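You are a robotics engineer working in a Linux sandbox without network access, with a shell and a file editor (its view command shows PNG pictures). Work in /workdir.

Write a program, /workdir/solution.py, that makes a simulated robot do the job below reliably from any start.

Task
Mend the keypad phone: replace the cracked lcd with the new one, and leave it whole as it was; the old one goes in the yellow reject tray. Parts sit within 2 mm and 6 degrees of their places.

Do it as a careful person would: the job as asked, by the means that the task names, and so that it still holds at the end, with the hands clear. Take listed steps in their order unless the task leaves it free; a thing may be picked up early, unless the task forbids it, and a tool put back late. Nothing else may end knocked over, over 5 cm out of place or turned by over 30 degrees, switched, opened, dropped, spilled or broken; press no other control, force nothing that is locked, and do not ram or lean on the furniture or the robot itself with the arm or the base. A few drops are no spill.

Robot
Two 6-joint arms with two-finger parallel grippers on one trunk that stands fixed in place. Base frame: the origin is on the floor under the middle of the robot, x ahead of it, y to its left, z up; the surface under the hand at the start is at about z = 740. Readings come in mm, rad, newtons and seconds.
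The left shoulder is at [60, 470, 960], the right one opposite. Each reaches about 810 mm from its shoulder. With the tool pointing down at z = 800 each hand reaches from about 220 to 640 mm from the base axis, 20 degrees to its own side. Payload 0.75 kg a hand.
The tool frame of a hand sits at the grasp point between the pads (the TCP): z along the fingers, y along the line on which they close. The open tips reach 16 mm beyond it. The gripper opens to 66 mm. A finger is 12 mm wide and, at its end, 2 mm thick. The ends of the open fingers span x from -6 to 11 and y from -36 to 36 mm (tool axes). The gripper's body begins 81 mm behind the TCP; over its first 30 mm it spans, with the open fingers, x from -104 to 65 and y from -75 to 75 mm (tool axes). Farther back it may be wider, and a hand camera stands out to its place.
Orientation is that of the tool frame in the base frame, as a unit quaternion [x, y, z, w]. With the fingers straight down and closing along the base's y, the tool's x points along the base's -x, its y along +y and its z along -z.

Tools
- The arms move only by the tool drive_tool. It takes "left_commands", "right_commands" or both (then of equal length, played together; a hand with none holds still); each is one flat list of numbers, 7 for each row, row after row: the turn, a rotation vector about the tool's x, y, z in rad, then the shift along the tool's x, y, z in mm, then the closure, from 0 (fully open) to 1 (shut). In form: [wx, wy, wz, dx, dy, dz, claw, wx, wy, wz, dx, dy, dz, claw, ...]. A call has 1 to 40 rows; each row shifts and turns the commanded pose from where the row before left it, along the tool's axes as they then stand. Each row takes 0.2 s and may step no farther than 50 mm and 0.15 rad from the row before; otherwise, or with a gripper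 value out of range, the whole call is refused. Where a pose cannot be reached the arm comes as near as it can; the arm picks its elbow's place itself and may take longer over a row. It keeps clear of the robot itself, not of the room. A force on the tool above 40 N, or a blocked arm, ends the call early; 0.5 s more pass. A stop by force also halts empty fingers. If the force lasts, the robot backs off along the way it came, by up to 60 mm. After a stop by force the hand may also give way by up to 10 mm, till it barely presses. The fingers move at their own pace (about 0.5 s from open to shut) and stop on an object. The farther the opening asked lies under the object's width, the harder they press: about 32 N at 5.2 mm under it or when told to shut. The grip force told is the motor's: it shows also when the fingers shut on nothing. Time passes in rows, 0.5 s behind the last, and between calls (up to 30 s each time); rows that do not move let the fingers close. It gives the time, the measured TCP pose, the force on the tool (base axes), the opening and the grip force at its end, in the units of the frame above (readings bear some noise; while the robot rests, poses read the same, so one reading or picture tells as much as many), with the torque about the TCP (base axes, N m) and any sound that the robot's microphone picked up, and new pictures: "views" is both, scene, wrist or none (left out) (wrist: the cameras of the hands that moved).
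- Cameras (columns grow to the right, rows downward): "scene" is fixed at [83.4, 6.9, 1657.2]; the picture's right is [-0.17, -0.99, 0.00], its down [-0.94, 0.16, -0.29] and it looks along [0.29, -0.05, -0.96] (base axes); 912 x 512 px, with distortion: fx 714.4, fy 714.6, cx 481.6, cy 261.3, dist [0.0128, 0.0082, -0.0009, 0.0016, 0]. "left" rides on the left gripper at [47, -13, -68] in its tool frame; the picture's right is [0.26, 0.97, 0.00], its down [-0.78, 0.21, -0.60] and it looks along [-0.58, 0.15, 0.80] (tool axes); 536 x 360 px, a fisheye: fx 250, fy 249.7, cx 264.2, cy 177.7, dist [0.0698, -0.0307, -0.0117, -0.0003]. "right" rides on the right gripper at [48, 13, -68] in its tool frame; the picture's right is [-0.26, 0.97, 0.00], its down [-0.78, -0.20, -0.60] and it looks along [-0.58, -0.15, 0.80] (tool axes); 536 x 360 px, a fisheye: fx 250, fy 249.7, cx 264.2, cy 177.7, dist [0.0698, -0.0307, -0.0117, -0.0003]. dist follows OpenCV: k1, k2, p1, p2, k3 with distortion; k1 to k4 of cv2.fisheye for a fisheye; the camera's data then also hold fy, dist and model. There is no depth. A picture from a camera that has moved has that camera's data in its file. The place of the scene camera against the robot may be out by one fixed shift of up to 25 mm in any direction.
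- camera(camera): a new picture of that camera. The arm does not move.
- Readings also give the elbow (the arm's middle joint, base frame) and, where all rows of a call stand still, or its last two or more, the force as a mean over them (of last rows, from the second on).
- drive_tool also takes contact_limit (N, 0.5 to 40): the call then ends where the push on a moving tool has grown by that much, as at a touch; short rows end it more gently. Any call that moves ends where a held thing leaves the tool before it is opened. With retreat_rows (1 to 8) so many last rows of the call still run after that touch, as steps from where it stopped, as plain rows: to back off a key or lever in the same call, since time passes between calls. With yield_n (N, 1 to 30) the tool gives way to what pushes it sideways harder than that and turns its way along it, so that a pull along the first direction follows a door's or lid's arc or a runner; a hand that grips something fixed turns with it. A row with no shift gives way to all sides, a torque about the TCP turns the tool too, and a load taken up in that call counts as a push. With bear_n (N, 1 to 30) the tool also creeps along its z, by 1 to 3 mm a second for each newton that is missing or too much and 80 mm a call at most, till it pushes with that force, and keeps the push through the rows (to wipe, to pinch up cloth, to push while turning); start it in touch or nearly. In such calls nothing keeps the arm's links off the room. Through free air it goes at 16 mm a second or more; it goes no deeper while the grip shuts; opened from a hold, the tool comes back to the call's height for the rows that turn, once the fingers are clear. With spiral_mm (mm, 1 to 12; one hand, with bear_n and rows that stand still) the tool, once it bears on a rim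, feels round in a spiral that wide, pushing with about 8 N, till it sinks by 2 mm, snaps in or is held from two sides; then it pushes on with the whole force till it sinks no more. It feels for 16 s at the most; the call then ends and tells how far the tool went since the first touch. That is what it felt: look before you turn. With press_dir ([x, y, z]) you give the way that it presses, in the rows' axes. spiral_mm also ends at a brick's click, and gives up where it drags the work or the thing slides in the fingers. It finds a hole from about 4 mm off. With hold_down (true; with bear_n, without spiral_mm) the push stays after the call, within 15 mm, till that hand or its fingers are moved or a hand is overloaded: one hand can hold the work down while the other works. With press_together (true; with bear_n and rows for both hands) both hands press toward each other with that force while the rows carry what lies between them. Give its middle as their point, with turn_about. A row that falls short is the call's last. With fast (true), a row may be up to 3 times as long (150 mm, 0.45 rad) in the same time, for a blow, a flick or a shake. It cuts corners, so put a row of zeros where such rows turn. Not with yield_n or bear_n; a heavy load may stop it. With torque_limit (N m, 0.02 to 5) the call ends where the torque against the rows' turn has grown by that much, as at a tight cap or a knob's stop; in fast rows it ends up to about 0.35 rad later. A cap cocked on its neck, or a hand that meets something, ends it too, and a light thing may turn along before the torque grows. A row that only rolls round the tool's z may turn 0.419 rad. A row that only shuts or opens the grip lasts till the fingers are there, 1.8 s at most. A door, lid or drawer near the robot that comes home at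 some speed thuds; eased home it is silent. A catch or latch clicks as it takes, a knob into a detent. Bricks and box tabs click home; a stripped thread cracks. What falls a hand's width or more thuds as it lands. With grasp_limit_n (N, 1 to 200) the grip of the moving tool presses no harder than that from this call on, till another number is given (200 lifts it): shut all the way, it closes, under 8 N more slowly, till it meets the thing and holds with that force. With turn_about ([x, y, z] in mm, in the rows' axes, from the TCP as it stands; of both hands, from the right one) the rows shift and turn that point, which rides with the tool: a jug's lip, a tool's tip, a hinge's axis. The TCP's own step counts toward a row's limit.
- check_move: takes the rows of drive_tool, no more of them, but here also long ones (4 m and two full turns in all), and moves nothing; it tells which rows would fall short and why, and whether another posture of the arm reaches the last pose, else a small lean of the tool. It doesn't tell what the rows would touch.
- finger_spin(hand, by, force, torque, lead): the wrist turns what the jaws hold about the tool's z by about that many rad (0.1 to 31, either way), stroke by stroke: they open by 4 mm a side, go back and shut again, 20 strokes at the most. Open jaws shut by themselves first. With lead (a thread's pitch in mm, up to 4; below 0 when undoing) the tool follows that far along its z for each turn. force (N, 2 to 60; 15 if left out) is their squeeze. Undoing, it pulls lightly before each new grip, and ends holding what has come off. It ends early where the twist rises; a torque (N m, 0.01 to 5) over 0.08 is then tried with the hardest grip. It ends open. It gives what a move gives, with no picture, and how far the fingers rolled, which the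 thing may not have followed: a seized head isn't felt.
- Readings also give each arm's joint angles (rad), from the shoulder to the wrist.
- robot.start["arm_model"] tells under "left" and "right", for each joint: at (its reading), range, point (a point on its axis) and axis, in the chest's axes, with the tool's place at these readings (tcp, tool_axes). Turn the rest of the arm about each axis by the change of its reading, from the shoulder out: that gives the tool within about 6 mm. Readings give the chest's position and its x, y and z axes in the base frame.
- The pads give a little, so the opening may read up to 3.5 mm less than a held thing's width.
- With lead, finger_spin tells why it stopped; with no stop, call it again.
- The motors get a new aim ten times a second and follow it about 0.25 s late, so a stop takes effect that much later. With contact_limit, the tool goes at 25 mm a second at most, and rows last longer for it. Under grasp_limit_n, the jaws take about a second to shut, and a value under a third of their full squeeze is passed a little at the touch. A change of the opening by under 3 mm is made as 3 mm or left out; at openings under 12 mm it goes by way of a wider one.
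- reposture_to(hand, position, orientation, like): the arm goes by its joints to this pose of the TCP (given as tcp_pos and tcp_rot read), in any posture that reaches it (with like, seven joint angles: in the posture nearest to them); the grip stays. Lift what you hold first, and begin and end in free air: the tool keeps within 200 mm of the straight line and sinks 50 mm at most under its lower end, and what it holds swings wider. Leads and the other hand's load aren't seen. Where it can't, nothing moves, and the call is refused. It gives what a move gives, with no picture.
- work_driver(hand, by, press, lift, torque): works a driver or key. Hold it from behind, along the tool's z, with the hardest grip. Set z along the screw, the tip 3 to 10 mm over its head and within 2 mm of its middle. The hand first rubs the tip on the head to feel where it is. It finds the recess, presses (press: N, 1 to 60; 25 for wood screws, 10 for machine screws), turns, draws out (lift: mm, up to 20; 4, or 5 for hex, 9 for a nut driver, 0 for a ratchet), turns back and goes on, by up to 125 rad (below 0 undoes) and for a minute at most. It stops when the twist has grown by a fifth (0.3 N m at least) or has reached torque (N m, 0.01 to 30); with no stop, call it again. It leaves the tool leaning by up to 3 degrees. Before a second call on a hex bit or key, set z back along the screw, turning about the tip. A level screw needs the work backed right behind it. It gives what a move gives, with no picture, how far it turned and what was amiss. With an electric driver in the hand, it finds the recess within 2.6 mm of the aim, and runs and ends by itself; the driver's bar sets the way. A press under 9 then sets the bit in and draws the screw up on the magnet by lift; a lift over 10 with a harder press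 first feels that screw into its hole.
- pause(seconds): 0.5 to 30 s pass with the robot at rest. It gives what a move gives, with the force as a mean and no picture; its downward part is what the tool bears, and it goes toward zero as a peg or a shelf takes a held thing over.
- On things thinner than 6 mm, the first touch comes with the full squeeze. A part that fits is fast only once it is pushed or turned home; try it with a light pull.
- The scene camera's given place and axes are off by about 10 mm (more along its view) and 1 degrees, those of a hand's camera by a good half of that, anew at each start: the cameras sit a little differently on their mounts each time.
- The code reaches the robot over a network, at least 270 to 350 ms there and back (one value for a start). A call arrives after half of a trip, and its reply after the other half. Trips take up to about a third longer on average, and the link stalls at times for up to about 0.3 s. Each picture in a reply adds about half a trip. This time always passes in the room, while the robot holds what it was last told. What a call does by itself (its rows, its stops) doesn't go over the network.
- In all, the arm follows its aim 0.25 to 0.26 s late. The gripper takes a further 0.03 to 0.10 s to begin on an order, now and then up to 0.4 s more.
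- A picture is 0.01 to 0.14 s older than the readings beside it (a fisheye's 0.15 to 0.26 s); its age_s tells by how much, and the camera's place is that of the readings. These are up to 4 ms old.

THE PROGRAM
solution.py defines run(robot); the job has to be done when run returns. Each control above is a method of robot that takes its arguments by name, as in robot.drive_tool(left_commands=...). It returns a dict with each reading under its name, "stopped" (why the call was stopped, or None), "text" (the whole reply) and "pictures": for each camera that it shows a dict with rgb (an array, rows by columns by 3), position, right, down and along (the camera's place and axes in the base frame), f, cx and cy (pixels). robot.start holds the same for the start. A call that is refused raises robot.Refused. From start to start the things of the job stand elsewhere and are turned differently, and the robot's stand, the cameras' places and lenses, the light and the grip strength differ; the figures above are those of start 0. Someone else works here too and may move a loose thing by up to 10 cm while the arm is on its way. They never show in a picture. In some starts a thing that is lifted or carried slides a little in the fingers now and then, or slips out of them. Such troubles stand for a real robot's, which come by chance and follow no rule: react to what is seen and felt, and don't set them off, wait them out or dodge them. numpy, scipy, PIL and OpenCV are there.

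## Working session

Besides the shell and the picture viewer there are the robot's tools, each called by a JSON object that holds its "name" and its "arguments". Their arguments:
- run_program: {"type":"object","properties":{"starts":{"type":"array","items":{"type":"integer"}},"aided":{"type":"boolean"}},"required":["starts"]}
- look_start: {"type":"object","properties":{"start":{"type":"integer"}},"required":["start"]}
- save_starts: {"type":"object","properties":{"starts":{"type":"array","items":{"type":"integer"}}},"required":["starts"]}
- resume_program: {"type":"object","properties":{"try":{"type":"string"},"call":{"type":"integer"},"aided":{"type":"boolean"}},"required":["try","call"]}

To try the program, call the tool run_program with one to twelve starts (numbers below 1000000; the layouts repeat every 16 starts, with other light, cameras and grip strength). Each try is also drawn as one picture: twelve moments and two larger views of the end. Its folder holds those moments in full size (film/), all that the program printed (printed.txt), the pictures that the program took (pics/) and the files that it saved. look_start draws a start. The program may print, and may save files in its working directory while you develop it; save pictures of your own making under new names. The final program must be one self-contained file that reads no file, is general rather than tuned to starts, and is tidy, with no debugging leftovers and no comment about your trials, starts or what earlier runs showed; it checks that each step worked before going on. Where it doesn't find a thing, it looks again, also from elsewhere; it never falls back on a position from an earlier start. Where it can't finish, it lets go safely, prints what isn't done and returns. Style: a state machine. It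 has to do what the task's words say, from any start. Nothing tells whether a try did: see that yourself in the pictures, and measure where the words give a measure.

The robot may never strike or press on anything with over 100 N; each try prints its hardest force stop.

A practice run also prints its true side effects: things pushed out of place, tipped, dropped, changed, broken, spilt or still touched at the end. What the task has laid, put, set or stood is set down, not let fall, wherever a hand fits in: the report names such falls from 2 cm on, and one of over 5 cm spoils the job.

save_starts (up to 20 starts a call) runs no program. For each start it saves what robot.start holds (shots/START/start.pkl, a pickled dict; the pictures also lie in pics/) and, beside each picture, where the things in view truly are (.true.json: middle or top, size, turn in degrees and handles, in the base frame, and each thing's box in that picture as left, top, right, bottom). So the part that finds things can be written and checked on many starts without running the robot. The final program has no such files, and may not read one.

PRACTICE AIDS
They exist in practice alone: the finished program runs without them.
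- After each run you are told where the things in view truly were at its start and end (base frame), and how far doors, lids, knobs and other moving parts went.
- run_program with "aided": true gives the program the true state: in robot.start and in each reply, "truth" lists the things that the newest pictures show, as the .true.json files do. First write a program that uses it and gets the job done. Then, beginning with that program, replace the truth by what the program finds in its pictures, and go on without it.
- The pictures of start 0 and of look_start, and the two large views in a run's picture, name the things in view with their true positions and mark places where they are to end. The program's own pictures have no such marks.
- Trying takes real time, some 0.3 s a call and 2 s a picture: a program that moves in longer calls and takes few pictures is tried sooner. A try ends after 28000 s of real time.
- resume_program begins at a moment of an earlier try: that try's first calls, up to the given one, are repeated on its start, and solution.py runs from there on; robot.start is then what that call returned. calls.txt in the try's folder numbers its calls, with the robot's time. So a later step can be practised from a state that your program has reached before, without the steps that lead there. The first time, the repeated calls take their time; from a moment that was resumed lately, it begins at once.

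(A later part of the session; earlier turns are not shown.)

```bash
cd /workdir && cat src/f_job.py
```

```text
# ------------------------------------------------------ looking, picking, placing

STANDS = (shift(z=-70.0), shift(30.0, 0.0, -110.0), shift(-15.0, 45.0, -120.0), shift(-15.0, -45.0, -120.0))
CARRY_HEIGHT = TABLE + 36.0 + 28.0        # of a carried part's underside; the phone's top is 36 mm up
HOLDER = (200.0, 56.0)
IN_PHONE = {'mat': shift(27.0, 0.0, 1.0), 'lcd': shift(-27.0, 0.0, -1.5)}
LOOKOUTS = ((330.0, 130.0, 960.0, -20.0), (290.0, 130.0, 960.0, 5.0), (330.0, 290.0, 920.0, -10.0),
            (330.0, 60.0, 880.0, -15.0), (260.0, 160.0, 880.0, 0.0))


class Bench:
    """The hands and the things, with the skills that the job is made of."""

    def __init__(self, robot):
        self.robot = robot
        self.hands = [Hand(robot, side) for side in ('left', 'right')]
        self.grasps = [Grasp(hand, flip, tilt)
                       for hand in self.hands for flip in (0.0, 180.0) for tilt in range(0, -25, -4)]
        self.things = self.fascia, self.mat, self.cracked, self.new, self.tray = new_things()
        self.phone = None

    # -- moving about

    def aside(self, hand, x, y, z, tilt=0.0):
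        """Take a hand to a pose on its own side."""
        goal = shift(x, y * np.sign(hand.shoulder[1]), z) @ DOWN @ turn('y', tilt)
        if np.linalg.norm(gap(goal, hand.pose)[3:]) > 30.0:
            hand.fly(goal, CARRY_HEIGHT + 40.0)

    def rest(self, hand):
        self.aside(hand, 230.0, 430.0, 1030.0)

    def make_way(self, hand):
        for other in self.hands:
            if other is not hand:
                self.rest(other)

    def carry(self, hand, place):
        """Take the held part to above a place; tell the tool's pose that would put it there."""
        goal = place @ inverse(hand.hold)
        under = apply(goal @ hand.hold, hand.part.hull())[:, 2].min()
        hand.fly(goal, goal[2, 3] + CARRY_HEIGHT - under)
        return goal

    # -- looking

    def overviews(self):
        """Pictures of the whole table: from the scene camera, then from the hands."""
        for hand in self.hands:
            self.rest(hand)
        yield Picture(self.robot.camera(camera='scene')['pictures']['scene'])
        for hand in self.hands:
            hand.set_opening(16.0)
        for lookout in LOOKOUTS:
            for hand in self.hands:
                self.make_way(hand)
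                self.aside(hand, *lookout)
                yield hand.masked(hand.look())

    def without_twin(self, thing, fits):
        """Of the fits of an LCD, leave out the one that is the other LCD."""
        for twin in self.things:
            if fits and twin is not thing and twin.model is thing.model and twin.pose is not None:
                nearest = min(fits, key=lambda fit: apart(fit.pose, twin.pose)).pose
                if apart(nearest, twin.pose) < min(70.0, np.inf if thing.pose is None else apart(nearest, thing.pose)):
                    return [fit for fit in fits if apart(fit.pose, nearest) > 20.0]
        return fits

    def survey(self, *things):
        """Find roughly where those of the things are whose place is not known."""
        missing = [thing for thing in things if thing.pose is None]
        for picture in self.overviews() if missing else ():
            for thing in missing:
                fits = self.without_twin(thing, thing.search(picture, (420.0, 0.0, thing.top), 450.0))
                if fits:
                    seen, eye = max(fits, key=lambda fit: fit.merit).pose, picture.camera[:3, 3]
                    ray = seen[:3, 3] - eye
                    thing.pose = lying(*(eye + ray * (thing.top - eye[2]) / ray[2]), yaw_of(seen))
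            missing = [thing for thing in missing if thing.pose is None]
            if not missing:
                return
        if missing:
            raise Mishap('the %s was not found' % missing[0].name)

    def sight(self, thing, hand, close=True):
        """Look at a thing and put its pose right; tell how far off it was (infinite if it does not show)."""
        picture, before = hand.masked(hand.look()), thing.pose
        fit = thing.model.locate(picture, before, *((4.0, 3.0, 2.0) if close else (9.0, 8.0, 8.0)))
        fits = [fit] if fit.sound else []
        if not (fits and close):
            fits += self.without_twin(thing, thing.search(picture, before[:3, 3], 150.0))
        if not fits:
            return np.inf
        thing.pose = max(fits, key=lambda fit: fit.merit).pose
        if thing is self.tray and abs(wrapped(yaw_of(thing.pose) - yaw_of(before))) > 90.0:
            thing.pose = thing.pose @ turn('z', 180.0)
        return np.abs(apply(thing.pose, thing.hull()) - apply(before, thing.hull())).max()

    def view(self, thing, grasp=None):
        """Bring an empty hand over a thing and find it well; where it does not show, look from farther off."""
        self.survey(thing)
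        grasp = grasp or min(self.grasps, key=lambda g: g.cost(thing.pose, -60.0))
        hand, stand = grasp.hand, 0
        self.make_way(hand)
        for _ in range(8):
            goal = hand.leaned(grasp.on(lying(*thing.pose[:3, 3], yaw_of(thing.pose))) @ STANDS[stand])
            hand.fly(raised(goal, 20.0), CARRY_HEIGHT + 30.0)
            if hand.opening < FULL_OPENING - 4.0:
                hand.set_opening(FULL_OPENING)
            hand.land(goal)
            off = self.sight(thing, hand, close=False)
            if (off < 20.0 and stand == 0) or (np.isfinite(off) and np.isinf(grasp.cost(thing.pose, -20.0))):
                return
            stand = 0 if np.isfinite(off) else stand + 1
            if stand == len(STANDS):
                break
        thing.pose = None
        raise Mishap('the %s is not where it was' % thing.name)

    def approach(self, part, later):
        """View a part with the grasp that is handiest there and later on; tell it, or None if none will do."""
        self.survey(part)
        for margin in (4.0, 4.0, -20.0, 0.0):
            grasp = min(self.grasps, key=lambda g: g.cost(part.pose, margin) + later(g))
            if np.isfinite(grasp.cost(part.pose, margin) + later(grasp)):
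                self.view(part, grasp)
                if np.isfinite(grasp.cost(part.pose, 0.0)):
                    return grasp
        return None

    def check_hold(self, hand):
        """Look how the part sits in the fingers; tell the picture."""
        picture = hand.look()
        fit = hand.part.model.locate(picture, hand.pose @ hand.hold, 4.0, 1.0, 2.0, (2, 8, 2, 5, 1, 3))
        if not fit.sound:
            raise Mishap('the %s sits badly in the fingers' % hand.part.name)
        hand.hold = inverse(hand.pose) @ fit.pose
        return picture

    # -- picking

    def straddle(self, part, grasp):
        """Lower the open fingers on either side of a part, to the depth for its grasp."""
        hand = grasp.hand
        hand.set_opening(part.spread)
        hand.land(raised(grasp.on(part.pose), 13.0))
        if self.sight(part, hand) > 12.0:
            raise Mishap('the %s has moved' % part.name)
        depth, leeway = np.mean(part.depths) + hand.deeper, np.ptp(part.depths) / 2
        for _ in range(5):
            hand.land(raised(grasp.on(part.pose, depth), 9.0))
            if apart(grasp.on(part.pose, depth), hand.pose) > 2.5:
                continue
            for _ in range(3):
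                free = hand.sink(grasp.on(part.pose, depth))
                if self.sight(part, hand) > 6.0:
                    raise Mishap('the %s has moved' % part.name)
                tips = apply(inverse(part.pose) @ hand.pose, TIP)
                short = tips[2] - apply(grasp.on(np.eye(4), depth), TIP)[2]
                if short < leeway or not free:
                    break
            if abs(short) < leeway and abs(tips[0]) < 3.0 and abs(tips[1]) < 2.2:
                return
            hand.lift(14.0)
        raise Mishap('the fingers did not get round the %s' % part.name)

    def pick(self, part, grasp):
        """Grasp a part that the hand is over and lift it clear; tell a picture from there."""
        hand = grasp.hand
        for _ in range(4):
            self.straddle(part, grasp)
            if part.seat is None:
                part.seat, part.grasp = part.pose, grasp
            hand.set_opening(0.0)
            if -3.8 < hand.opening - part.width < 0.3:
                break
            hand.deeper = np.clip(hand.deeper + (0.6 if hand.opening < part.width else -0.6), -1.8, 1.8)
            hand.set_opening(part.spread)
            hand.lift(16.0)
        else:
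            raise Mishap('the fingers did not close on the %s alone' % part.name)
        hand.part, hand.hold, hand.grasp = part, inverse(hand.pose) @ part.pose, grasp
        start = hand.pose[2, 3]
        hand.lift(18.0)
        if hand.pose[2, 3] < start + 6.0:
            hand.travel(raised(hand.command, 12.0))
        if hand.pose[2, 3] < start + 6.0:
            hand.let_go()
            raise Mishap('the %s does not come off' % part.name)
        return self.check_hold(hand)

    def fetch(self, part, later):
        """Pick a part up with a grasp whose later cost is finite; tell the hand.

        Where none of those reaches the part, it is first set down where one can take it over.
        """
        onward = [g for g in self.grasps if np.isfinite(later(g))]
        if not onward:
            raise Stuck('the place for the %s is out of reach' % part.name)
        for _ in range(3):
            grasp = self.approach(part, later)
            if grasp:
                self.pick(part, grasp)
                return grasp.hand
            spots = self.free_spots(part, shift(self.phone[0, 3] - 85.0, 0.0))
            self.park(part, spots[np.any([np.isfinite(g.cost(spots, 14.0)) for g in onward], axis=0)])
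        raise Mishap('the %s does not come within reach' % part.name)

    # -- placing

    def free_spots(self, part, near):
        """Poses on the table, no farther off than the phone, that keep clear of all things known; the nearest first."""
        points = grid(np.arange(self.phone[0, 3], NEAREST, -8.0), self.phone[1, 3] + np.arange(-250.0, 251.0, 10.0),
                      TABLE + part.height)
        spots, costs = [], []
        for yaw in (0.0, -50.0, 50.0):
            spots.append(np.tile(turn('z', yaw_of(self.phone) + yaw), (len(points), 1, 1)))
            spots[-1][:, :3, 3] = points
            costs.append(np.hypot(*(points - near[:3, 3]).T[:2]) + 6.0 * abs(yaw))
        spots = np.concatenate(spots)[np.argsort(np.concatenate(costs))]
        taken = [(t.pose, t.footprint) for t in self.things if t.pose is not None] + [(self.phone, HOLDER)]
        for place, size in taken:
            local = inverse(place) @ spots
            room = part.room() @ local[:, :2, :3].transpose(0, 2, 1) + local[:, None, :2, 3]
            spots = spots[~(np.abs(room) < np.array(size) / 2 + 9.0).all(2).any(1)]
        return spots

    def park(self, part, spots):
        """Move a part to the first of these spots that will do."""
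        grasp = self.approach(part, lambda g: np.min(g.cost(spots, 14.0), initial=np.inf))
        if not grasp:
            raise Stuck('there is no room within reach for the %s' % part.name)
        self.set_down(grasp.hand, self.pick(part, grasp), spots)

    def set_down(self, hand, picture, spots):
        """Put the held part on the first of these spots that the hand reaches and that shows bare."""
        part, surface = hand.part, Surface(hand.masked(picture))
        spots = spots[np.isfinite(hand.grasp.cost(spots, 14.0))]
        spot = next((s for s in spots if surface.covered(apply(s, part.room())) <= 3), None)
        if spot is None:
            raise Stuck('there is no bare spot for the %s' % part.name)
        if lean_of(hand.pose @ hand.hold) < 8.0:
            spot = pose((turn('z', yaw_of(spot) - yaw_of(hand.pose @ hand.hold)) @ hand.pose @ hand.hold)[:3, :3],
                        spot[:3, 3])
        self.lower(hand, self.carry(hand, spot))

    def lower(self, hand, goal):
        """Bring the held part down till it is borne, and let go."""
        part = hand.part
        hand.land(raised(goal, 14.0))
        hand.sink(raised(goal, 5.0))
        if not hand.touch_down(16.0):
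            raise Mishap('nothing bears the %s' % part.name)
        self.release(hand)

    def release(self, hand):
        """Let go, and see where the part lies."""
        part = hand.part
        hand.let_go()
        if np.isinf(self.sight(part, hand)):
            self.view(part, hand.grasp)

    def settle_in(self, hand, goal):
        """Slide the held part to its seat under a light load."""
        for _ in range(12):
            miss, load = gap(goal, hand.pose), hand.load()
            if hand.has_heard('snap') or miss[5] > 1.0 or (load > 2.0 and np.hypot(*miss[3:5]) < 0.5):
                return
            hand.steer(goal, 1.0, 0.0, np.clip(0.35 * (load - 3.5), -1.0, 0.6))

    def press_home(self, hand, goal):
        """Press the held part ever harder; tell whether it snapped in or bore its full push."""
        for _ in range(24):
            if hand.has_heard('snap') or hand.load() > hand.part.push:
                return True
            if hand.pose[2, 3] < goal[2, 3] - 3.0:
                break
            hand.steer(goal, 0.8, 0.3, -2.0 if hand.part.snaps else -1.0)
        return False

    def put_in(self, hand):
        """Put the held part in its seat and let go."""
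        part = hand.part
        hand.land(raised(self.carry(hand, part.seat), 14.0))
        for _ in range(3):
            self.check_hold(hand)
            goal = part.seat @ inverse(hand.hold)
            hand.heard.clear()
            hand.land(raised(goal, 12.0))
            hand.sink(raised(goal, 3.0))
            self.settle_in(hand, goal)
            pressed = self.press_home(hand, goal)
            self.check_hold(hand)
            part.pose = hand.pose @ hand.hold
            if hand.has_heard('snap') or (pressed and self.is_seated(part, 0.7 if part.snaps else 1.2)):
                self.release(hand)
                return
            hand.lift(16.0)
        raise Mishap('the %s does not go into its seat' % part.name)

    def is_seated(self, part, proud=1.5):
        off = inverse(part.seat) @ part.pose
        return np.hypot(*off[:2, 3]) < 1.8 and off[2, 3] < proud and abs(yaw_of(off)) < 3.0 and lean_of(off) < 3.0

    def is_in_tray(self, part):
        local = apply(inverse(self.tray.pose) @ part.pose, part.hull())
        return (np.abs(local[:, :2]) < (self.tray.length / 2, self.tray.width / 2)).all() and local[:, 2].min() < -10.0


# -------------------------------------------------------------------- the job

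class State(Enum):
    PREPARE = 'get the hands ready'
    FIND = 'find the phone, the new LCD and the tray'
    FASCIA_OFF = 'take the fascia off'
    MAT_OFF = 'take the key mat off'
    NOTE_SEAT = 'see where the LCD sits'
    REJECT_LCD = 'put the cracked LCD in the tray'
    FIT_LCD = 'fit the new LCD'
    FIT_MAT = 'fit the key mat'
    FIT_FASCIA = 'fit the fascia'
    DONE = 'done'


class Job(Bench):
    """One method for each state; it does that step and tells the next state."""

    def prepare(self):
        for hand in self.hands:
            hand.anchor()
            if hand.calibrate().share < 0.6:
                self.aside(hand, *LOOKOUTS[1])
                raise Mishap('the fingers do not show well')
        return State.FIND

    def find(self):
        self.survey(self.fascia, self.new, self.tray)
        for thing in (self.tray, self.new, self.fascia):
            self.view(thing)
        self.phone = self.fascia.pose
        self.mat.pose, self.cracked.pose = self.phone @ IN_PHONE['mat'], self.phone @ IN_PHONE['lcd']
        return State.FASCIA_OFF

    def put_aside(self, part):
        """Park a part on the side of the nearer hand, leaving the middle free for passing things over."""
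        self.survey(part)
        grasp = part.grasp or min(self.grasps, key=lambda g: g.cost(part.pose, -20.0))
        spots = self.free_spots(part, shift(self.phone[0, 3] - 70.0, np.sign(grasp.hand.shoulder[1]) * 190.0))
        self.park(part, spots[np.isfinite(grasp.cost(spots, 14.0))])

    def fascia_off(self):
        self.put_aside(self.fascia)
        return State.MAT_OFF

    def mat_off(self):
        self.put_aside(self.mat)
        return State.NOTE_SEAT

    def note_seat(self):
        """Read the cracked LCD's pose in the grasp that will fit the new one, best one that reaches both."""
        grasp = (self.approach(self.cracked, lambda g: g.cost(self.new.pose) / 2)
                 or self.approach(self.cracked, lambda g: 0.0))
        if not grasp:
            raise Stuck('the phone is out of reach')
        self.straddle(self.cracked, grasp)
        self.cracked.seat = self.new.seat = self.cracked.pose
        self.new.grasp = grasp
        grasp.hand.lift(20.0)
        return State.REJECT_LCD

    def tray_places(self):
        floor = self.tray.pose @ shift(z=4.0 + self.cracked.height - self.tray.height)
        return np.array([floor @ turn('z', yaw) @ shift(-7.0) for yaw in range(0, 360, 15)])

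    def reject_lcd(self):
        part = self.cracked
        self.view(self.tray)
        places = self.tray_places()
        hand = self.fetch(part, lambda g: g.cost(places, -20.0).min())
        for _ in range(4):
            places = self.tray_places()
            costs = hand.grasp.cost(places, -40.0)
            if np.isinf(costs.min()):
                raise Mishap('the tray has moved out of reach')
            goal = self.carry(hand, hand.leaned(places[costs.argmin()] @ inverse(hand.hold)) @ hand.hold)
            off = self.sight(self.tray, hand)
            if off < 8.0 or np.isinf(off):
                break
        if off >= 8.0:
            raise Mishap('the tray is not where it was')
        self.lower(hand, goal)
        if not self.is_in_tray(part):
            raise Mishap('the cracked LCD is not in the tray')
        return State.FIT_LCD

    def fit(self, part):
        self.put_in(self.fetch(part, lambda g: 0.0 if g is part.grasp else np.inf))
        if not self.is_seated(part):
            raise Mishap('the %s does not lie in its seat' % part.name)

    def fit_lcd(self):
        self.fit(self.new)
        return State.FIT_MAT

    def fit_mat(self):
        self.fit(self.mat)
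        return State.FIT_FASCIA

    def fit_fascia(self):
        self.fit(self.fascia)
        return State.DONE

    def recover(self):
        """After a mishap: get the hands free of what they touch, and set down what they hold."""
        for hand in self.hands:
            if hand.adrift:
                hand.anchor()
            if hand.pose[2, 3] < CARRY_HEIGHT + 10.0:
                hand.lift(25.0)
            if hand.part:
                hand.part.pose = None
                self.set_down(hand, hand.look(), self.free_spots(hand.part, hand.pose))

    def withdraw(self):
        for hand in self.hands:
            self.rest(hand)


def run(robot):
    job, state, mishaps, shaken = Job(robot), State.PREPARE, Counter(), False
    while state is not State.DONE and mishaps[state] <= 6:
        try:
            if shaken:
                job.recover()
                shaken = False
            state = getattr(job, state.name.lower())()
        except Mishap as mishap:
            print('While trying to %s: %s.' % (state.value, mishap))
            mishaps[state] += 1
            shaken = True
        except Stuck as stuck:
            print('Cannot %s: %s.' % (state.value, stuck))
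            break
    job.withdraw()
    steps = list(State)
    left = [step.value for step in steps[steps.index(state):-1]]
    print('Not done: %s.' % '; '.join(left) if left else 'The phone is mended.')
```

```bash
cd /workdir && cat dev/trace.py dev/sum.sh dev/lg.sh dev/ed.py dev/sh.py; cat dev/b1.py; cat dev/t29.py; ls dev runs | head -150
```

```text
# ===== development trace (not in the final program)
import pickle as _pk, time as _time, functools as _ft, traceback as _tb
np.set_printoptions(precision=2, suppress=True, linewidth=200)
_LOG=open('log.txt','w'); _REC=[]; _D=[0]; _N=[0]; _T0=_time.time(); WALL=2400; _LAST={}; _JOB=[None]; _TRUTH={}
def log(*a): print('%4d'%_N[0],' '*_D[0],*a,file=_LOG); _LOG.flush()
def f1(v): return '['+' '.join(f'{a:.1f}' for a in v)+']'
def pp(t): return 'None' if t is None else f1(t[:3,3])+f' yaw {yaw_of(t):.1f} rp '+f1(np.degrees([np.arcsin(t[2,1]),-np.arcsin(t[2,0])]))
def gg(a,b):
    g=gap(a,b); return f1(g[3:])+f1(np.degrees(g[:3]))
def extra(o):
    return [l for l in o['text'].split('\n') if not l.startswith(('time','left_','right_','chest','stops so far','left joints','right joints')) and l.strip()]
def tt(name):
    t=_TRUTH.get(name.lower().replace('tray','reject tray')); return '' if t is None else f"TRUE {t.get('centre')} y{t.get('yaw')} t{t.get('tilt')} {t.get('foot_top_z')}"
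class _Proxy:
    def __init__(s,r): s.r=r; s.start=r.start; s.Refused=r.Refused
    def __getattr__(s,n):
        def f(**k):
            if _time.time()-_T0>WALL: raise SystemExit('watchdog')
            o=getattr(s.r,n)(**k); _N[0]+=1
            if o.get('pictures'):
                _TRUTH.clear()
                for t in o.get('truth',[]) or []: _TRUTH[t['name']]=t
            if n=='camera': _REC.append(dict(n=_N[0],tag='scene',data=o['pictures']['scene'],pose=None,fits=[]))
            if n!='camera' and (o.get('stopped') or extra(o)): log('!!',o.get('stopped') or '',extra(o))
            return o
        return f
def _wrap(cls,name,before=None,after=None):
    f0=getattr(cls,name)
    def f(self,*a,**k):
        if before: before(self,*a,**k)
        _D[0]+=1
        try: r=f0(self,*a,**k)
        finally: _D[0]-=1
        if after: after(self,r,*a,**k)
        return r
    setattr(cls,name,f)
def _hs(h): return f"{h.side[0]} {f1(h.pose[:3,3])} F{f1(h.wrench[3:])} op {h.opening}"
def _look(h,r): _REC.append(dict(n=_N[0],tag='',side=h.side,data=h.reply['pictures'][h.side],pose=h.pose,mount=h.mount,opening=h.opening,truth=dict(_TRUTH),fits=[],hold=h.hold if h.part else None,part=h.part and h.part.name))
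_wrap(Hand,'look',after=_look)
def _agr(t,r,p,f):
    if _REC: _REC[-1]['fits'].append((t.name,f.pose,f.share,f.count,r))
    _LAST.setdefault('f',[]).append('%.2f/%d%s'%(f.share,f.count,'' if r else 'x'))
_wrap(Thing,'agrees',after=_agr)
def _fs(): return ' '.join(_LAST.pop('f',[]))
_wrap(Hand,'fly',after=lambda h,r,g,fl: log('fly',_hs(h),'goal',f1(g[:3,3]),'floor %.0f'%fl,'strain',f1(h.strain(h.pose))))
_wrap(Hand,'land',after=lambda h,r,g: log('land',_hs(h),'miss',gg(g,h.pose),'trail',f1(h.trail[3:])))
_wrap(Hand,'sink',after=lambda h,r,g,**k: log('sink',r,_hs(h),'miss',gg(g,h.pose),'load %.1f'%h.load()))
_wrap(Hand,'touch_down',after=lambda h,r,m: log('touch',r,_hs(h),'part',pp(h.pose@h.hold),'load %.1f'%h.load()))
_wrap(Hand,'lift',before=lambda h,*a,**k:_LAST.update(p=h.pose),after=lambda h,r,*a,**k: log('lift',_hs(h),'by',gg(h.pose,_LAST['p'])))
_wrap(Hand,'set_opening',after=lambda h,r,w: log('open',w,_hs(h),h.grip) if w<1 else None)
_wrap(Hand,'calibrate',after=lambda h,r: log('calibrate',h.side,'%.2f'%r.share,f1(h.mount[:3,3])))
_wrap(Bench,'survey',after=lambda b,r,*t: log('survey',_fs(),*[x.name+pp(x.pose) for x in t]) if 'f' in _LAST else None)
def _sight(b,r,t,h,**k):
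    _REC[-1]['tag']=t.name; s=getattr(t,'seat',None)
    log('SIGHT',t.name,_fs(),'off %.1f'%r,pp(t.pose),'tips',f1(apply(inverse(t.pose)@h.pose,TIP)),('seat '+pp(inverse(s)@t.pose)) if s is not None and apart(s,t.pose)<15 else '',tt(t.name))
_wrap(Bench,'sight',after=_sight)
def _hold(b,r,h):
    _REC[-1]['tag']='hold '+h.part.name; s=h.part.seat; P=h.pose@h.hold
    log('HOLD',h.part.name,_fs(),pp(h.grasp.tool@h.hold),('seat '+pp(inverse(s)@P)) if s is not None and apart(s,P)<15 else '',tt(h.part.name))
_wrap(Bench,'check_hold',after=_hold)
_wrap(Bench,'pick',before=lambda b,p,g: log('PICK',p.name,g.hand.side,'tilt',g.tilt,'strain',f1(g.hand.strain(g.on(p.pose)))))
_wrap(Bench,'lower',before=lambda b,h,g: log('LOWER',h.part.name,pp(g@h.hold)))
for _n in('settle_in','press_home'): _wrap(Bench,_n,before=lambda b,h,g,n=_n:(_LAST.update(press=(h,g)),log(n)),after=lambda b,r,h,g:_LAST.pop('press'))
def _drv(h,r,*a,**k):
    if 'press' in _LAST and h.part: log('  .',pp(inverse(h.part.seat)@h.pose@h.hold),'load %.1f'%h.load(),'F',f1(h.wrench[3:]),'op',h.opening)
_wrap(Hand,'drive',after=_drv)
def _dump(j,name):
    r=j.robot; j.robot=None
    for h in j.hands: h.robot=None; h._r,h.reply=h.reply,{k:v for k,v in h.reply.items() if k not in('pictures','truth')}
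    try:
        idx={id(g):i for i,g in enumerate(j.grasps)}
        _pk.dump(dict(hands=[{k:v for k,v in vars(h).items() if k not in('part','grasp','_r')} for h in j.hands],things=[(t.pose,getattr(t,'seat',None),idx.get(id(getattr(t,'grasp',None)))) for t in j.things],phone=j.phone,state=name),open('state%d.pkl'%_N[0],'wb'))
    finally:
        j.robot=r
        for h in j.hands: h.robot=r; h.reply=h._r
def _st(n):
    def f(j):
        _LAST.pop('press',None); log('=====',n,'t',max(h.reply['time'] for h in j.hands),'wall %.0f'%(_time.time()-_T0),'cpu %.0f'%_time.process_time()); _dump(j,n); _pk.dump(_REC,open('rec.pkl','wb'))
    return f
for _s in list(State)[:-1]: _wrap(Job,_s.name.lower(),before=_st(_s.name.lower()))
_wrap(Job,'recover',before=_st('recover')); _wrap(Job,'withdraw',before=_st('withdraw'))
_mi=Mishap.__init__
def _mis(self,*a): log('MISHAP',*a,_fs()); _mi(self,*a)
Mishap.__init__=_mis
_run=run; RESUME=None
def run(robot):
    global Job
    robot=_Proxy(robot)
    if RESUME:
        S=_pk.load(open(RESUME,'rb')); _N[0]=int(re.findall(r'state(\d+)',RESUME)[0]); real=robot.start
        robot.start=dict(_pk.load(open('/workdir/shots/0/start.pkl','rb'))); i0=Job.__init__
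        def init(j,r):
            i0(j,r)
            for h,d in zip(j.hands,S['hands']): vars(h).update(d); h.robot=r
            for t,(p,s,g) in zip(j.things,S['things']): t.pose=p; t.seat=s; t.grasp=None if g is None else j.grasps[g]
            j.phone=S['phone']
        Job.__init__=init; Job.prepare=lambda j: State[S['state'].upper()]
    try: _run(robot)
    except Exception: log(_tb.format_exc()); raise
    finally: _pk.dump(_REC,open('rec.pkl','wb')); log('end wall %.0f'%(_time.time()-_T0))
#!/bin/bash
# sum.sh runprefix : one compact block a run
for d in /workdir/runs/$1*; do echo "== $(basename $d) $(tail -1 $d/log.txt | sed 's/  */ /g')"
python3 - $d <<'PY'
import sys,re
L=open(sys.argv[1]+'/log.txt').read().split('\n'); out=[]; last=None
for i,l in enumerate(L):
    t=l.split()
    if len(t)<2: continue
    if t[1]=='PICK': out.append(f"{t[0]}:{t[2][:3]}.{re.search(r'(l|r)(eft|ight) tilt',l).group(1)}{re.search(r'tilt (-?\d+)',l).group(1)}")
    if t[1]=='MISHAP': out.append('\n   MISHAP@'+t[0]+' '+' '.join(t[2:])[:70]+'\n  ')
    if t[1]=='settle_in': n0=int(t[0])
    if t[1]=='press_home': n1=int(t[0])
    if t[1]=='HOLD' and L[i-1].split()[1] in('.','press_home'):
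        p=L[i-1] if L[i-1].split()[1]=='.' else L[i-2]; m=re.search(r'load (\S+)',p); s=re.search(r'seat (\[.*?\])',l)
        out.append(f"<{n1-n0}+{int(t[0])-n1-1} {m and m.group(1)}N{' snap' if any('snap' in x for x in L[i-3:i]) else ''} {s and s.group(1)}>")
    if t[1]=='!!' and not re.search("snap|pop'|left the tool|stops so far",l): out.append('!!'+t[0]+' '+' '.join(t[2:])[:50])
print('  ',' '.join(out))
PY
done
#!/bin/bash
# lg.sh run from to [pattern to drop]
awk -v a=${2:-0} -v b=${3:-99999} '$1>=a && $1<=b' /workdir/runs/$1/log.txt | grep -v "${4:-^XXX}" | sed -e 's/ F\[[^]]*\]//; s/ trail \[[^]]*\]//; s/  */ /g; s/\.0,/,/g' | cut -c1-${W:-230}
def load(f):
    global s,F; F='/workdir/src/'+f; s=open(F).read()
def save(): open(F,'w').write(s)
def between(a,b,new):
    global s
    i=s.index(a); j=s.index(b,i) if b else len(s); s=s[:i]+new+s[j:]
def rep(a,b):
    global s
    assert a in s,a; s=s.replace(a,b)
# sh.py run:n,n,... run:n ... [-z]   show recorded pictures with their fits
from off import *
import sys
TH={t.name:t for t in new_things()}
def getpic(r,mask=True):
    if r['pose'] is None: return Picture(r['data'])
    p=Picture(r['data'],r['pose']@r['mount'])
    if mask and not r.get('tag','').startswith('hold'):
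        for hull in finger_hulls(r['opening']): p.hide(apply(r['pose'],hull))
    return p
def rec(run,n):
    return min(recs(run),key=lambda r:abs(r['n']-n))
if __name__=='__main__':
    z='-z' in sys.argv; ims=[]
    for a in sys.argv[1:]:
        if ':' not in a: continue
        run,ns=a.split(':')
        for n in ns.split(','):
            r=rec(run,int(n)); p=getpic(r); fs=sorted(r['fits'],key=lambda f:-f[3])[:1]
            h,w=p.rgb.shape[:2]
            im=overlay(p,[(TH[f[0]].model.edges,f[1]) for f in fs],2 if z else 1,(150,10,400,290) if z else (0,0,w,h),mask=not z)
            cv2.putText(im,f"{run} {r['n']} "+' '.join('%.2f'%f[2] for f in fs),(4,14),0,0.5,(255,255,0)); ims.append(im)
    sheet(ims,4 if z else 3)
# benchmark: every recorded sight, located from the recorded best fit and searched afresh
from z1 import *
import glob,os,time
def tru(r,name):
    t=r['truth'].get(name.lower().replace('tray','reject tray'))
    if t is None: return None
    return lying(*t['centre'][:2],t['foot_top_z'][1],t['yaw'])@shift(-7 if 'LCD' in name else 0,0,0),t.get('tilt')
def cases(pref):
    for d in sorted(glob.glob('/workdir/runs/'+pref+'*')):
        run=os.path.basename(d)
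        for r in recs(run):
            if r['pose'] is not None and r['tag'] and not r['tag'].startswith('hold'): yield run,r
if __name__=='__main__':
  name=sys.argv[2]; th=TH[name]; S=[]; t0=time.time(); seen=set()
  for run,r in cases(sys.argv[1]):
    if r['tag']!=name or not r['fits'] or r['part']: continue
    old=max(r['fits'],key=lambda f:f[3])
    if not old[4] and old[2]<0.55: continue
    key=(run,tuple(np.round(r['pose'][:3,3]/12)))
    if key in seen: continue
    seen.add(key)
    p=getpic(r); a=th.model.locate(p,old[1]@shift(2,-2,1),9,8,8); b=th.search(p,old[1][:3,3],60); b=max(b,key=lambda f:f.merit) if b else None
    d=lambda x,y: np.abs(apply(x,th.hull())-apply(y,th.hull())).max()
    S.append((a.share,a.count-a.merit,b is not None))
    if not a.sound or d(a.pose,old[1])>2.5 or (b and d(a.pose,b.pose)>3.5) or a.count>a.merit or not b:
        print(run,r['n'],'dist %.0f old %.2f/%d'%(np.linalg.norm(a.pose[:3,3]-p.camera[:3,3]),old[2],old[3]),'| loc %.2f/%d/%d%s d%.1f'%(a.share,a.count,a.merit,'' if a.sound else 'x',d(a.pose,old[1])),'| search',b and '%.2f/%d/%d d%.1f'%(b.share,b.count,b.merit,d(b.pose,a.pose)))
  S=np.array(S); print(name,len(S),'share pct',np.percentile(S[:,0],[0,5,25,50]),'found',S[:,2].mean(),'%.0fs'%(time.time()-t0))
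from t23 import *
class R:
    Refused=Exception; start=pickle.load(open('/workdir/shots/0/start.pkl','rb'))
LAY={0:(496,260,-78,366,-208),1:(278,168,-66,351,-85),2:(397,142,-53,320,-284),3:(333,344,-120,373,-145),4:(352,119,-58,425,-213),5:(359,332,-56,543,-161),6:(333,262,-126,346,-138),7:(345,238,-110,383,-204),8:(320,155,-97,345,-155),9:(323,258,-74,342,-118),10:(567,301,-102,424,-85),11:(346,152,-105,439,-255),12:(500,164,-95,521,7),13:(398,161,-92,327,-244),14:(374,217,-112,493,-56),15:(364,53,-105,376,-258)}
rng=np.random.default_rng(0)
def plan(s,noise=0):
    j=Job(R); e=lambda: shift(*rng.normal(0,noise,2)); j.fascia.pose=e()@true(s,'fascia'); L=LAY[s]
    j.new.pose=e()@lying(*L[:2],757,L[2])@shift(-7); T=true(s,'reject tray'); j.tray.pose=e()@(T if T is not None else lying(*L[3:],762,-90))
    j.view=lambda *a:None; j.find(); j.straddle=lambda *a:None
    for h in j.hands: h.lift=lambda *a:None
    out=[f"{s} {f1(j.phone[:2,3])}"]
    def pick(part,g):
        out.append(f'{part.name[:3]}:{g.hand.side[0]}{g.tilt}'); g.hand.part=part; g.hand.grasp=g
        if part.seat is None: part.seat=part.pose; part.grasp=g
    def sd(h,p,spots):
        spots=spots[np.isfinite(h.grasp.cost(spots,14))]; h.part.pose=spots[0]; out.append(f'->({spots[0][0,3]:.0f},{spots[0][1,3]:.0f},{yaw_of(spots[0]):.0f})#{len(spots)}')
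    j.pick=pick; j.set_down=sd
    try:
        j.fascia_off(); j.mat_off(); j.note_seat(); P=j.tray_places(); j.fetch(j.cracked,lambda g:g.cost(P,-20).min()); j.cracked.pose=j.tray.pose
        for p in(j.new,j.mat,j.fascia): j.fetch(p,lambda g:0 if g is p.grasp else np.inf)
    except (Stuck,Mishap) as e: out.append('STUCK '+str(e))
    return ' '.join(out)
if __name__=='__main__':
  for s in range(16):
    r=[plan(s,6) for _ in range(10)]
    print(plan(s),'| noisy stuck',sum('STUCK' in x for x in r))
dev:
b1.py
b2.py
b3.py
base0.py
dbg.py
e1.py
e10.py
e10b.py
e11.py
e11b.py
e12.py
e12b.py
e13.py
e13b.py
e14.py
e14b.py
e15.py
e15b.py
e16.py
e16b.py
e17.py
e17b.py
e18.py
e18b.py
e19.py
e19b.py
e2.py
e20.py
e20b.py
e21.py
e21b.py
e3.py
e4.py
e5.py
e6.py
e7.py
e8.py
e8b.py
e9.py
e9b.py
ed.py
fing.pkl
fing.py
geo.py
lg.sh
lib.py
mont.py
off.py
plot.py
sh.py
sum.sh
t1.py
t10.py
t11.py
t12.py
t13.py
t14.py
t15.py
t16.py
t17.py
t18.py
t19.py
t2.py
t20.py
t21.py
t22.py
t23.py
t24.py
t25.py
t26.py
t27.py
t28.py
t29.py
t3.py
t30.py
t31.py
t4.py
t5.py
t6.py
t7.py
t8.py
t9.py
trace.py
vw.py
x0.py
z1.py

runs:
002_start1
003_start1
004_start10
004_start15
004_start4
004_start5
004_start7
004_start9
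005_start9
006_start9
007_start9
008_start9
009_start9
010_start9
011_start9
012_start9
013_start9
014_start9
015_start9
016_start9
017_start9
018_start9
019_start9
020_start9
021_start0
021_start1
021_start10
021_start12
021_start2
021_start3
021_start4
021_start5
022_start9
023_start9
024_start9
025_start9
026_start9
027_start1
027_start13
027_start15
027_start3
027_start7
027_start8
028_start0
028_start13
029_start0
029_start10
030_start0
030_start12
030_start13
030_start3
031_start0
031_start12
031_start13
031_start3
032_start1
032_start2
032_start4
032_start5
032_start6
032_start7
```

```bash
cd /workdir && dev/sum.sh 032; dev/sum.sh 031; cat dev/off.py dev/z1.py; ls runs/032_start6
```

```text
== 032_start1  342 end wall 365
   29:fas.l0 61:key.l0 113:cra.l-12 
   MISHAP@128 the tray is not where it was
   148:cra.r0 187:new.l0 <4+3 13.9N snap [0.2 0.3 -0.5]> 226:key.l0 <12+6 7.2N [0.6 0.5 0.0]> 272:fas.l0 
   MISHAP@275 the fascia has moved
   
   MISHAP@289 the fascia is not where it was
   297:fas.l0 <3+7 20.4N snap [0.1 -0.1 -0.6]>
== 032_start2  261 end wall 326
   37:fas.r0 
   MISHAP@50 the fascia slipped out of the fingers
   58:fas.r0 89:key.r0 143:cra.r0 
   MISHAP@164 the cracked LCD slipped out of the fingers
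   
   MISHAP@181 the cracked LCD is not where it was
   204:cra.r0 
   MISHAP@208 the right arm was stopped on its way
   217:cra.r0 
   MISHAP@221 the right arm was stopped on its way
   230:cra.r0 
   MISHAP@234 the right arm was stopped on its way
   243:cra.r0 
   MISHAP@247 the right arm was stopped on its way
   256:cra.r0 
   MISHAP@260 the right arm was stopped on its way
   
   MISHAP@261 the right arm was stopped on its way
  
== 032_start4  744 end wall 654
   27:fas.r-4 58:key.r0 116:cra.r-16 153:new.l-12 <6+2 6.7N [-0.5 -0.1 -2.9]> <5+3 4.7N [2.1 1.0 -4.2]> <2+1 0.0N [-0.2 -0.5 -3.4]> 
   MISHAP@212 the new LCD does not go into its seat
   238:new.l-12 <4+5 6.5N [-0.1 0.3 -3.7]> <5+2 3.4N [-1.0 -0.5 -3.3]> <5+2 4.1N [0.3 -0.2 -3.2]> 
   MISHAP@299 the new LCD does not go into its seat
   323:new.l-12 <5+3 7.4N [0.3 0.1 -3.1]> <2+1 -0.7N [-1.0 -1.3 -2.9]> <3+3 2.6N [0.8 1.1 -3.1]> 
   MISHAP@380 the new LCD does not go into its seat
   401:new.l-12 <6+4 6.7N [1.0 0.6 -3.1]> <2+0 0.3N [-1.8 -1.5 -3.1]> <5+0 0.2N [0.3 -0.2 -3.1]> 
   MISHAP@470 the new LCD does not go into its seat
   493:new.l-12 <6+4 6.1N [-0.1 0.6 -3.0]> <5+1 4.2N [0.0 -0.6 -3.1]> <3+2 3.4N [-0.9 -0.9 -3.2]> 
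   MISHAP@551 the new LCD does not go into its seat
   574:new.l-12 <4+4 4.7N [0.3 0.8 -3.0]> <3+1 4.6N [-1.6 0.5 -3.3]> <1+3 0.5N [0.5 1.8 -2.9]> 
   MISHAP@641 the new LCD does not go into its seat
   667:new.l-12 <6+4 8.6N [0.8 1.2 -3.2]> <3+2 5.5N [1.1 1.3 -4.3]> <3+3 4.1N [1.4 1.4 -3.7]> 
   MISHAP@743 the new LCD does not go into its seat
  
== 032_start5  557 end wall 612
   35:fas.l0 82:key.l0 146:cra.l0 192:cra.r-4 
   MISHAP@213 the cracked LCD slipped out of the fingers
   
   MISHAP@231 the cracked LCD is not where it was
   266:cra.r-4 
   MISHAP@280 the cracked LCD slipped out of the fingers
   
   MISHAP@298 the cracked LCD is not where it was
   335:cra.r-4 368:new.l0 <10+5 9.4N snap [0.1 0.6 -0.5]> 427:key.l0 <11+7 7.6N [0.1 0.3 -0.2]> 477:fas.l0 
   MISHAP@480 the fascia has moved
   
   MISHAP@494 the fascia is not where it was
   502:fas.l0 
   MISHAP@518 the fascia slipped out of the fingers
   529:fas.l0 
   MISHAP@532 the fascia has moved
   537:fas.l0 
   MISHAP@540 the fascia has moved
   545:fas.l0 
   MISHAP@548 the fascia has moved
   553:fas.l0 
   MISHAP@556 the fascia has moved
  
== 032_start6  291 end wall 306
   35:fas.l0 71:key.l0 130:cra.r-16 164:new.l0 <4+10 25.2N [0.7 1.0 0.4]> 208:key.l0 <6+10 8.2N [0.5 0.4 -0.2]> 252:fas.l0 <3+9 21.6N snap [0.6 0.7 0.3]>
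== 032_start7  288 end wall 312
   39:fas.l0 72:key.r-8 135:cra.r-24 166:new.l0 <3+6 13.9N snap [0.2 0.3 -0.3]> 209:key.r-8 <4+2 9.4N [-0.1 0.7 -0.1]> 246:fas.l0 <4+11 22.5N snap [-0.1 0.4 0.1]>
== 032_start8  104 end wall 157
   35:fas.l0 
   MISHAP@94 the key mat is not where it was
  
== 032_start9  356 end wall 532
   26:fas.l0 59:key.l0 
   MISHAP@133 the cracked LCD is not where it was
   
   MISHAP@170 the cracked LCD was not found 0.33/44x 0.72/97 0.18/24x 0.76/102 0.45/
   
   MISHAP@207 the cracked LCD was not found 0.28/43x 0.72/97 0.28/38x 0.75/101 0.46/
   
   MISHAP@244 the cracked LCD was not found 0.33/45x 0.71/96 0.19/30x 0.79/106 0.44/
   
   MISHAP@281 the cracked LCD was not found 0.29/44x 0.71/96 0.29/39x 0.76/102 0.45/
   
   MISHAP@318 the cracked LCD was not found 0.30/41x 0.71/96 0.31/42x 0.79/106 0.39/
   
   MISHAP@355 the cracked LCD was not found 0.30/40x 0.72/97 0.31/42x 0.80/108 0.43/
  
== 031_start0  341 end wall 288
== 031_start12  487 end wall 373
== 031_start13  313 end wall 264
== 031_start3  305 end wall 267
from lib import *
import pickle
np.set_printoptions(precision=2, suppress=True, linewidth=200)
def f1(v): return '['+' '.join(f'{a:.1f}' for a in v)+']'
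def pp(t): return f1(t[:3,3])+f' yaw {yaw_of(t):.1f} rp '+f1(np.degrees([np.arcsin(t[2,1]),-np.arcsin(t[2,0])]))
def recs(run): return pickle.load(open(f'/workdir/runs/{run}/rec.pkl','rb'))
def pic(r):
    p=Picture(r['data'],r['pose']@r['mount'])
    for hull in finger_hulls(r['opening']): p.hide(apply(r['pose'],hull))
    return p
def rect(r,T,xr,yr,z=0,s=8,gamma=0.7):
    X,Y=np.meshgrid(np.arange(xr[0],xr[1],1/s),np.arange(yr[1],yr[0],-1/s))
    uv=pic(r).project(apply(T,np.stack([X,Y,X*0+z],-1))).astype(np.float32)
    im=cv2.remap(r['data']['rgb'],uv[...,0],uv[...,1],cv2.INTER_CUBIC)[:,:,::-1]
    im=np.ascontiguousarray((255*(im/255.)**gamma).astype(np.uint8))
    for x in range(int(np.ceil(xr[0]/5))*5,int(xr[1]),5):
        u=int(round((x-xr[0])*s))
        if x%10==0: cv2.putText(im,str(x),(u-8,12),0,0.4,(0,255,255))
        for y in range(int(np.ceil(yr[0]/5))*5,int(yr[1]),5):
            v=int(round((yr[1]-y)*s)); cv2.circle(im,(u,v),1,(255,0,255),-1)
            if y%10==0: cv2.putText(im,str(y),(2,v+4),0,0.4,(0,255,255))
    return im
def overlay(p,items,sc=2,crop=(100,0,440,340),mask=True):
    im=p.rgb[:,:,::-1].clip(0,255).astype(np.uint8).copy()
    if mask: im[p.clear==0]=im[p.clear==0]//2+np.uint8([60,0,0])
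    im=cv2.resize(im[crop[1]:crop[3],crop[0]:crop[2]],None,fx=sc,fy=sc,interpolation=cv2.INTER_CUBIC)
    for (e,T),c in zip(items,[(0,255,255),(255,0,255),(0,255,0),(255,255,0)]*3):
        uv,_=e.seen_from(inverse(p.camera)@T).outline(p,inverse(p.camera)@T)
        for a in uv[p.is_clear(uv)]: cv2.circle(im,(int(round((a[0]-crop[0]+.5)*sc-.5)),int(round((a[1]-crop[1]+.5)*sc-.5))),1,c,-1)
    return im
def sheet(ims,cols,out='/workdir/pics/m.png'):
    h=max(i.shape[0] for i in ims); w=max(i.shape[1] for i in ims)
    ims=[cv2.copyMakeBorder(i,0,h-i.shape[0],0,w-i.shape[1],0) for i in ims]
    while len(ims)%cols: ims.append(np.zeros_like(ims[0]))
    cv2.imwrite(out,np.vstack([np.hstack(ims[i:i+cols]) for i in range(0,len(ims),cols)]))
from sh import *
def zoom(r,name,T,size=42,px=400,dots=True):
    p=getpic(r); c=p.project(T[:3,3]); d=np.linalg.norm(T[:3,3]-p.camera[:3,3]); h=max(12,int(p.focal[0]*size/d)); H,W=p.rgb.shape[:2]
    x0,y0=int(np.clip(c[0]-h,0,max(0,W-2*h))),int(np.clip(c[1]-h,0,max(0,H-2*h)))
    return overlay(p,[(TH[name].model.edges,T)] if dots else [],px/(2*h),(x0,y0,x0+2*h,y0+2*h),mask=False)
if __name__=='__main__':
  ims=[]
  for run in ('032_start8','032_start1','032_start2','032_start4','032_start5','032_start6','032_start7','032_start9'):
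    R=[r for r in recs(run) if r['tag']=='key mat' and r['fits']]
    r=R[0]; f=max(r['fits'],key=lambda f:f[3]); im=zoom(r,f[0],f[1],36,400,False); cv2.putText(im,f"{run} {r['n']} {f[2]:.2f}",(4,14),0,0.5,(255,255,0)); ims.append(im)
  sheet(ims,4)
calls.txt
film
film.png
log.txt
pics
printed.txt
rec.pkl
solution.py
state0.pkl
state10.pkl
state103.pkl
state120.pkl
state159.pkl
state204.pkl
state248.pkl
state290.pkl
state32.pkl
state67.pklTraceback (most recent call last):
  File "<stdin>", line 12, in <module>
NameError: name 'n1' is not defined
Traceback (most recent call last):
  File "<stdin>", line 12, in <module>
NameError: name 'n1' is not defined
Traceback (most recent call last):
  File "<stdin>", line 12, in <module>
NameError: name 'n1' is not defined
Traceback (most recent call last):
  File "<stdin>", line 12, in <module>
NameError: name 'n1' is not defined
```

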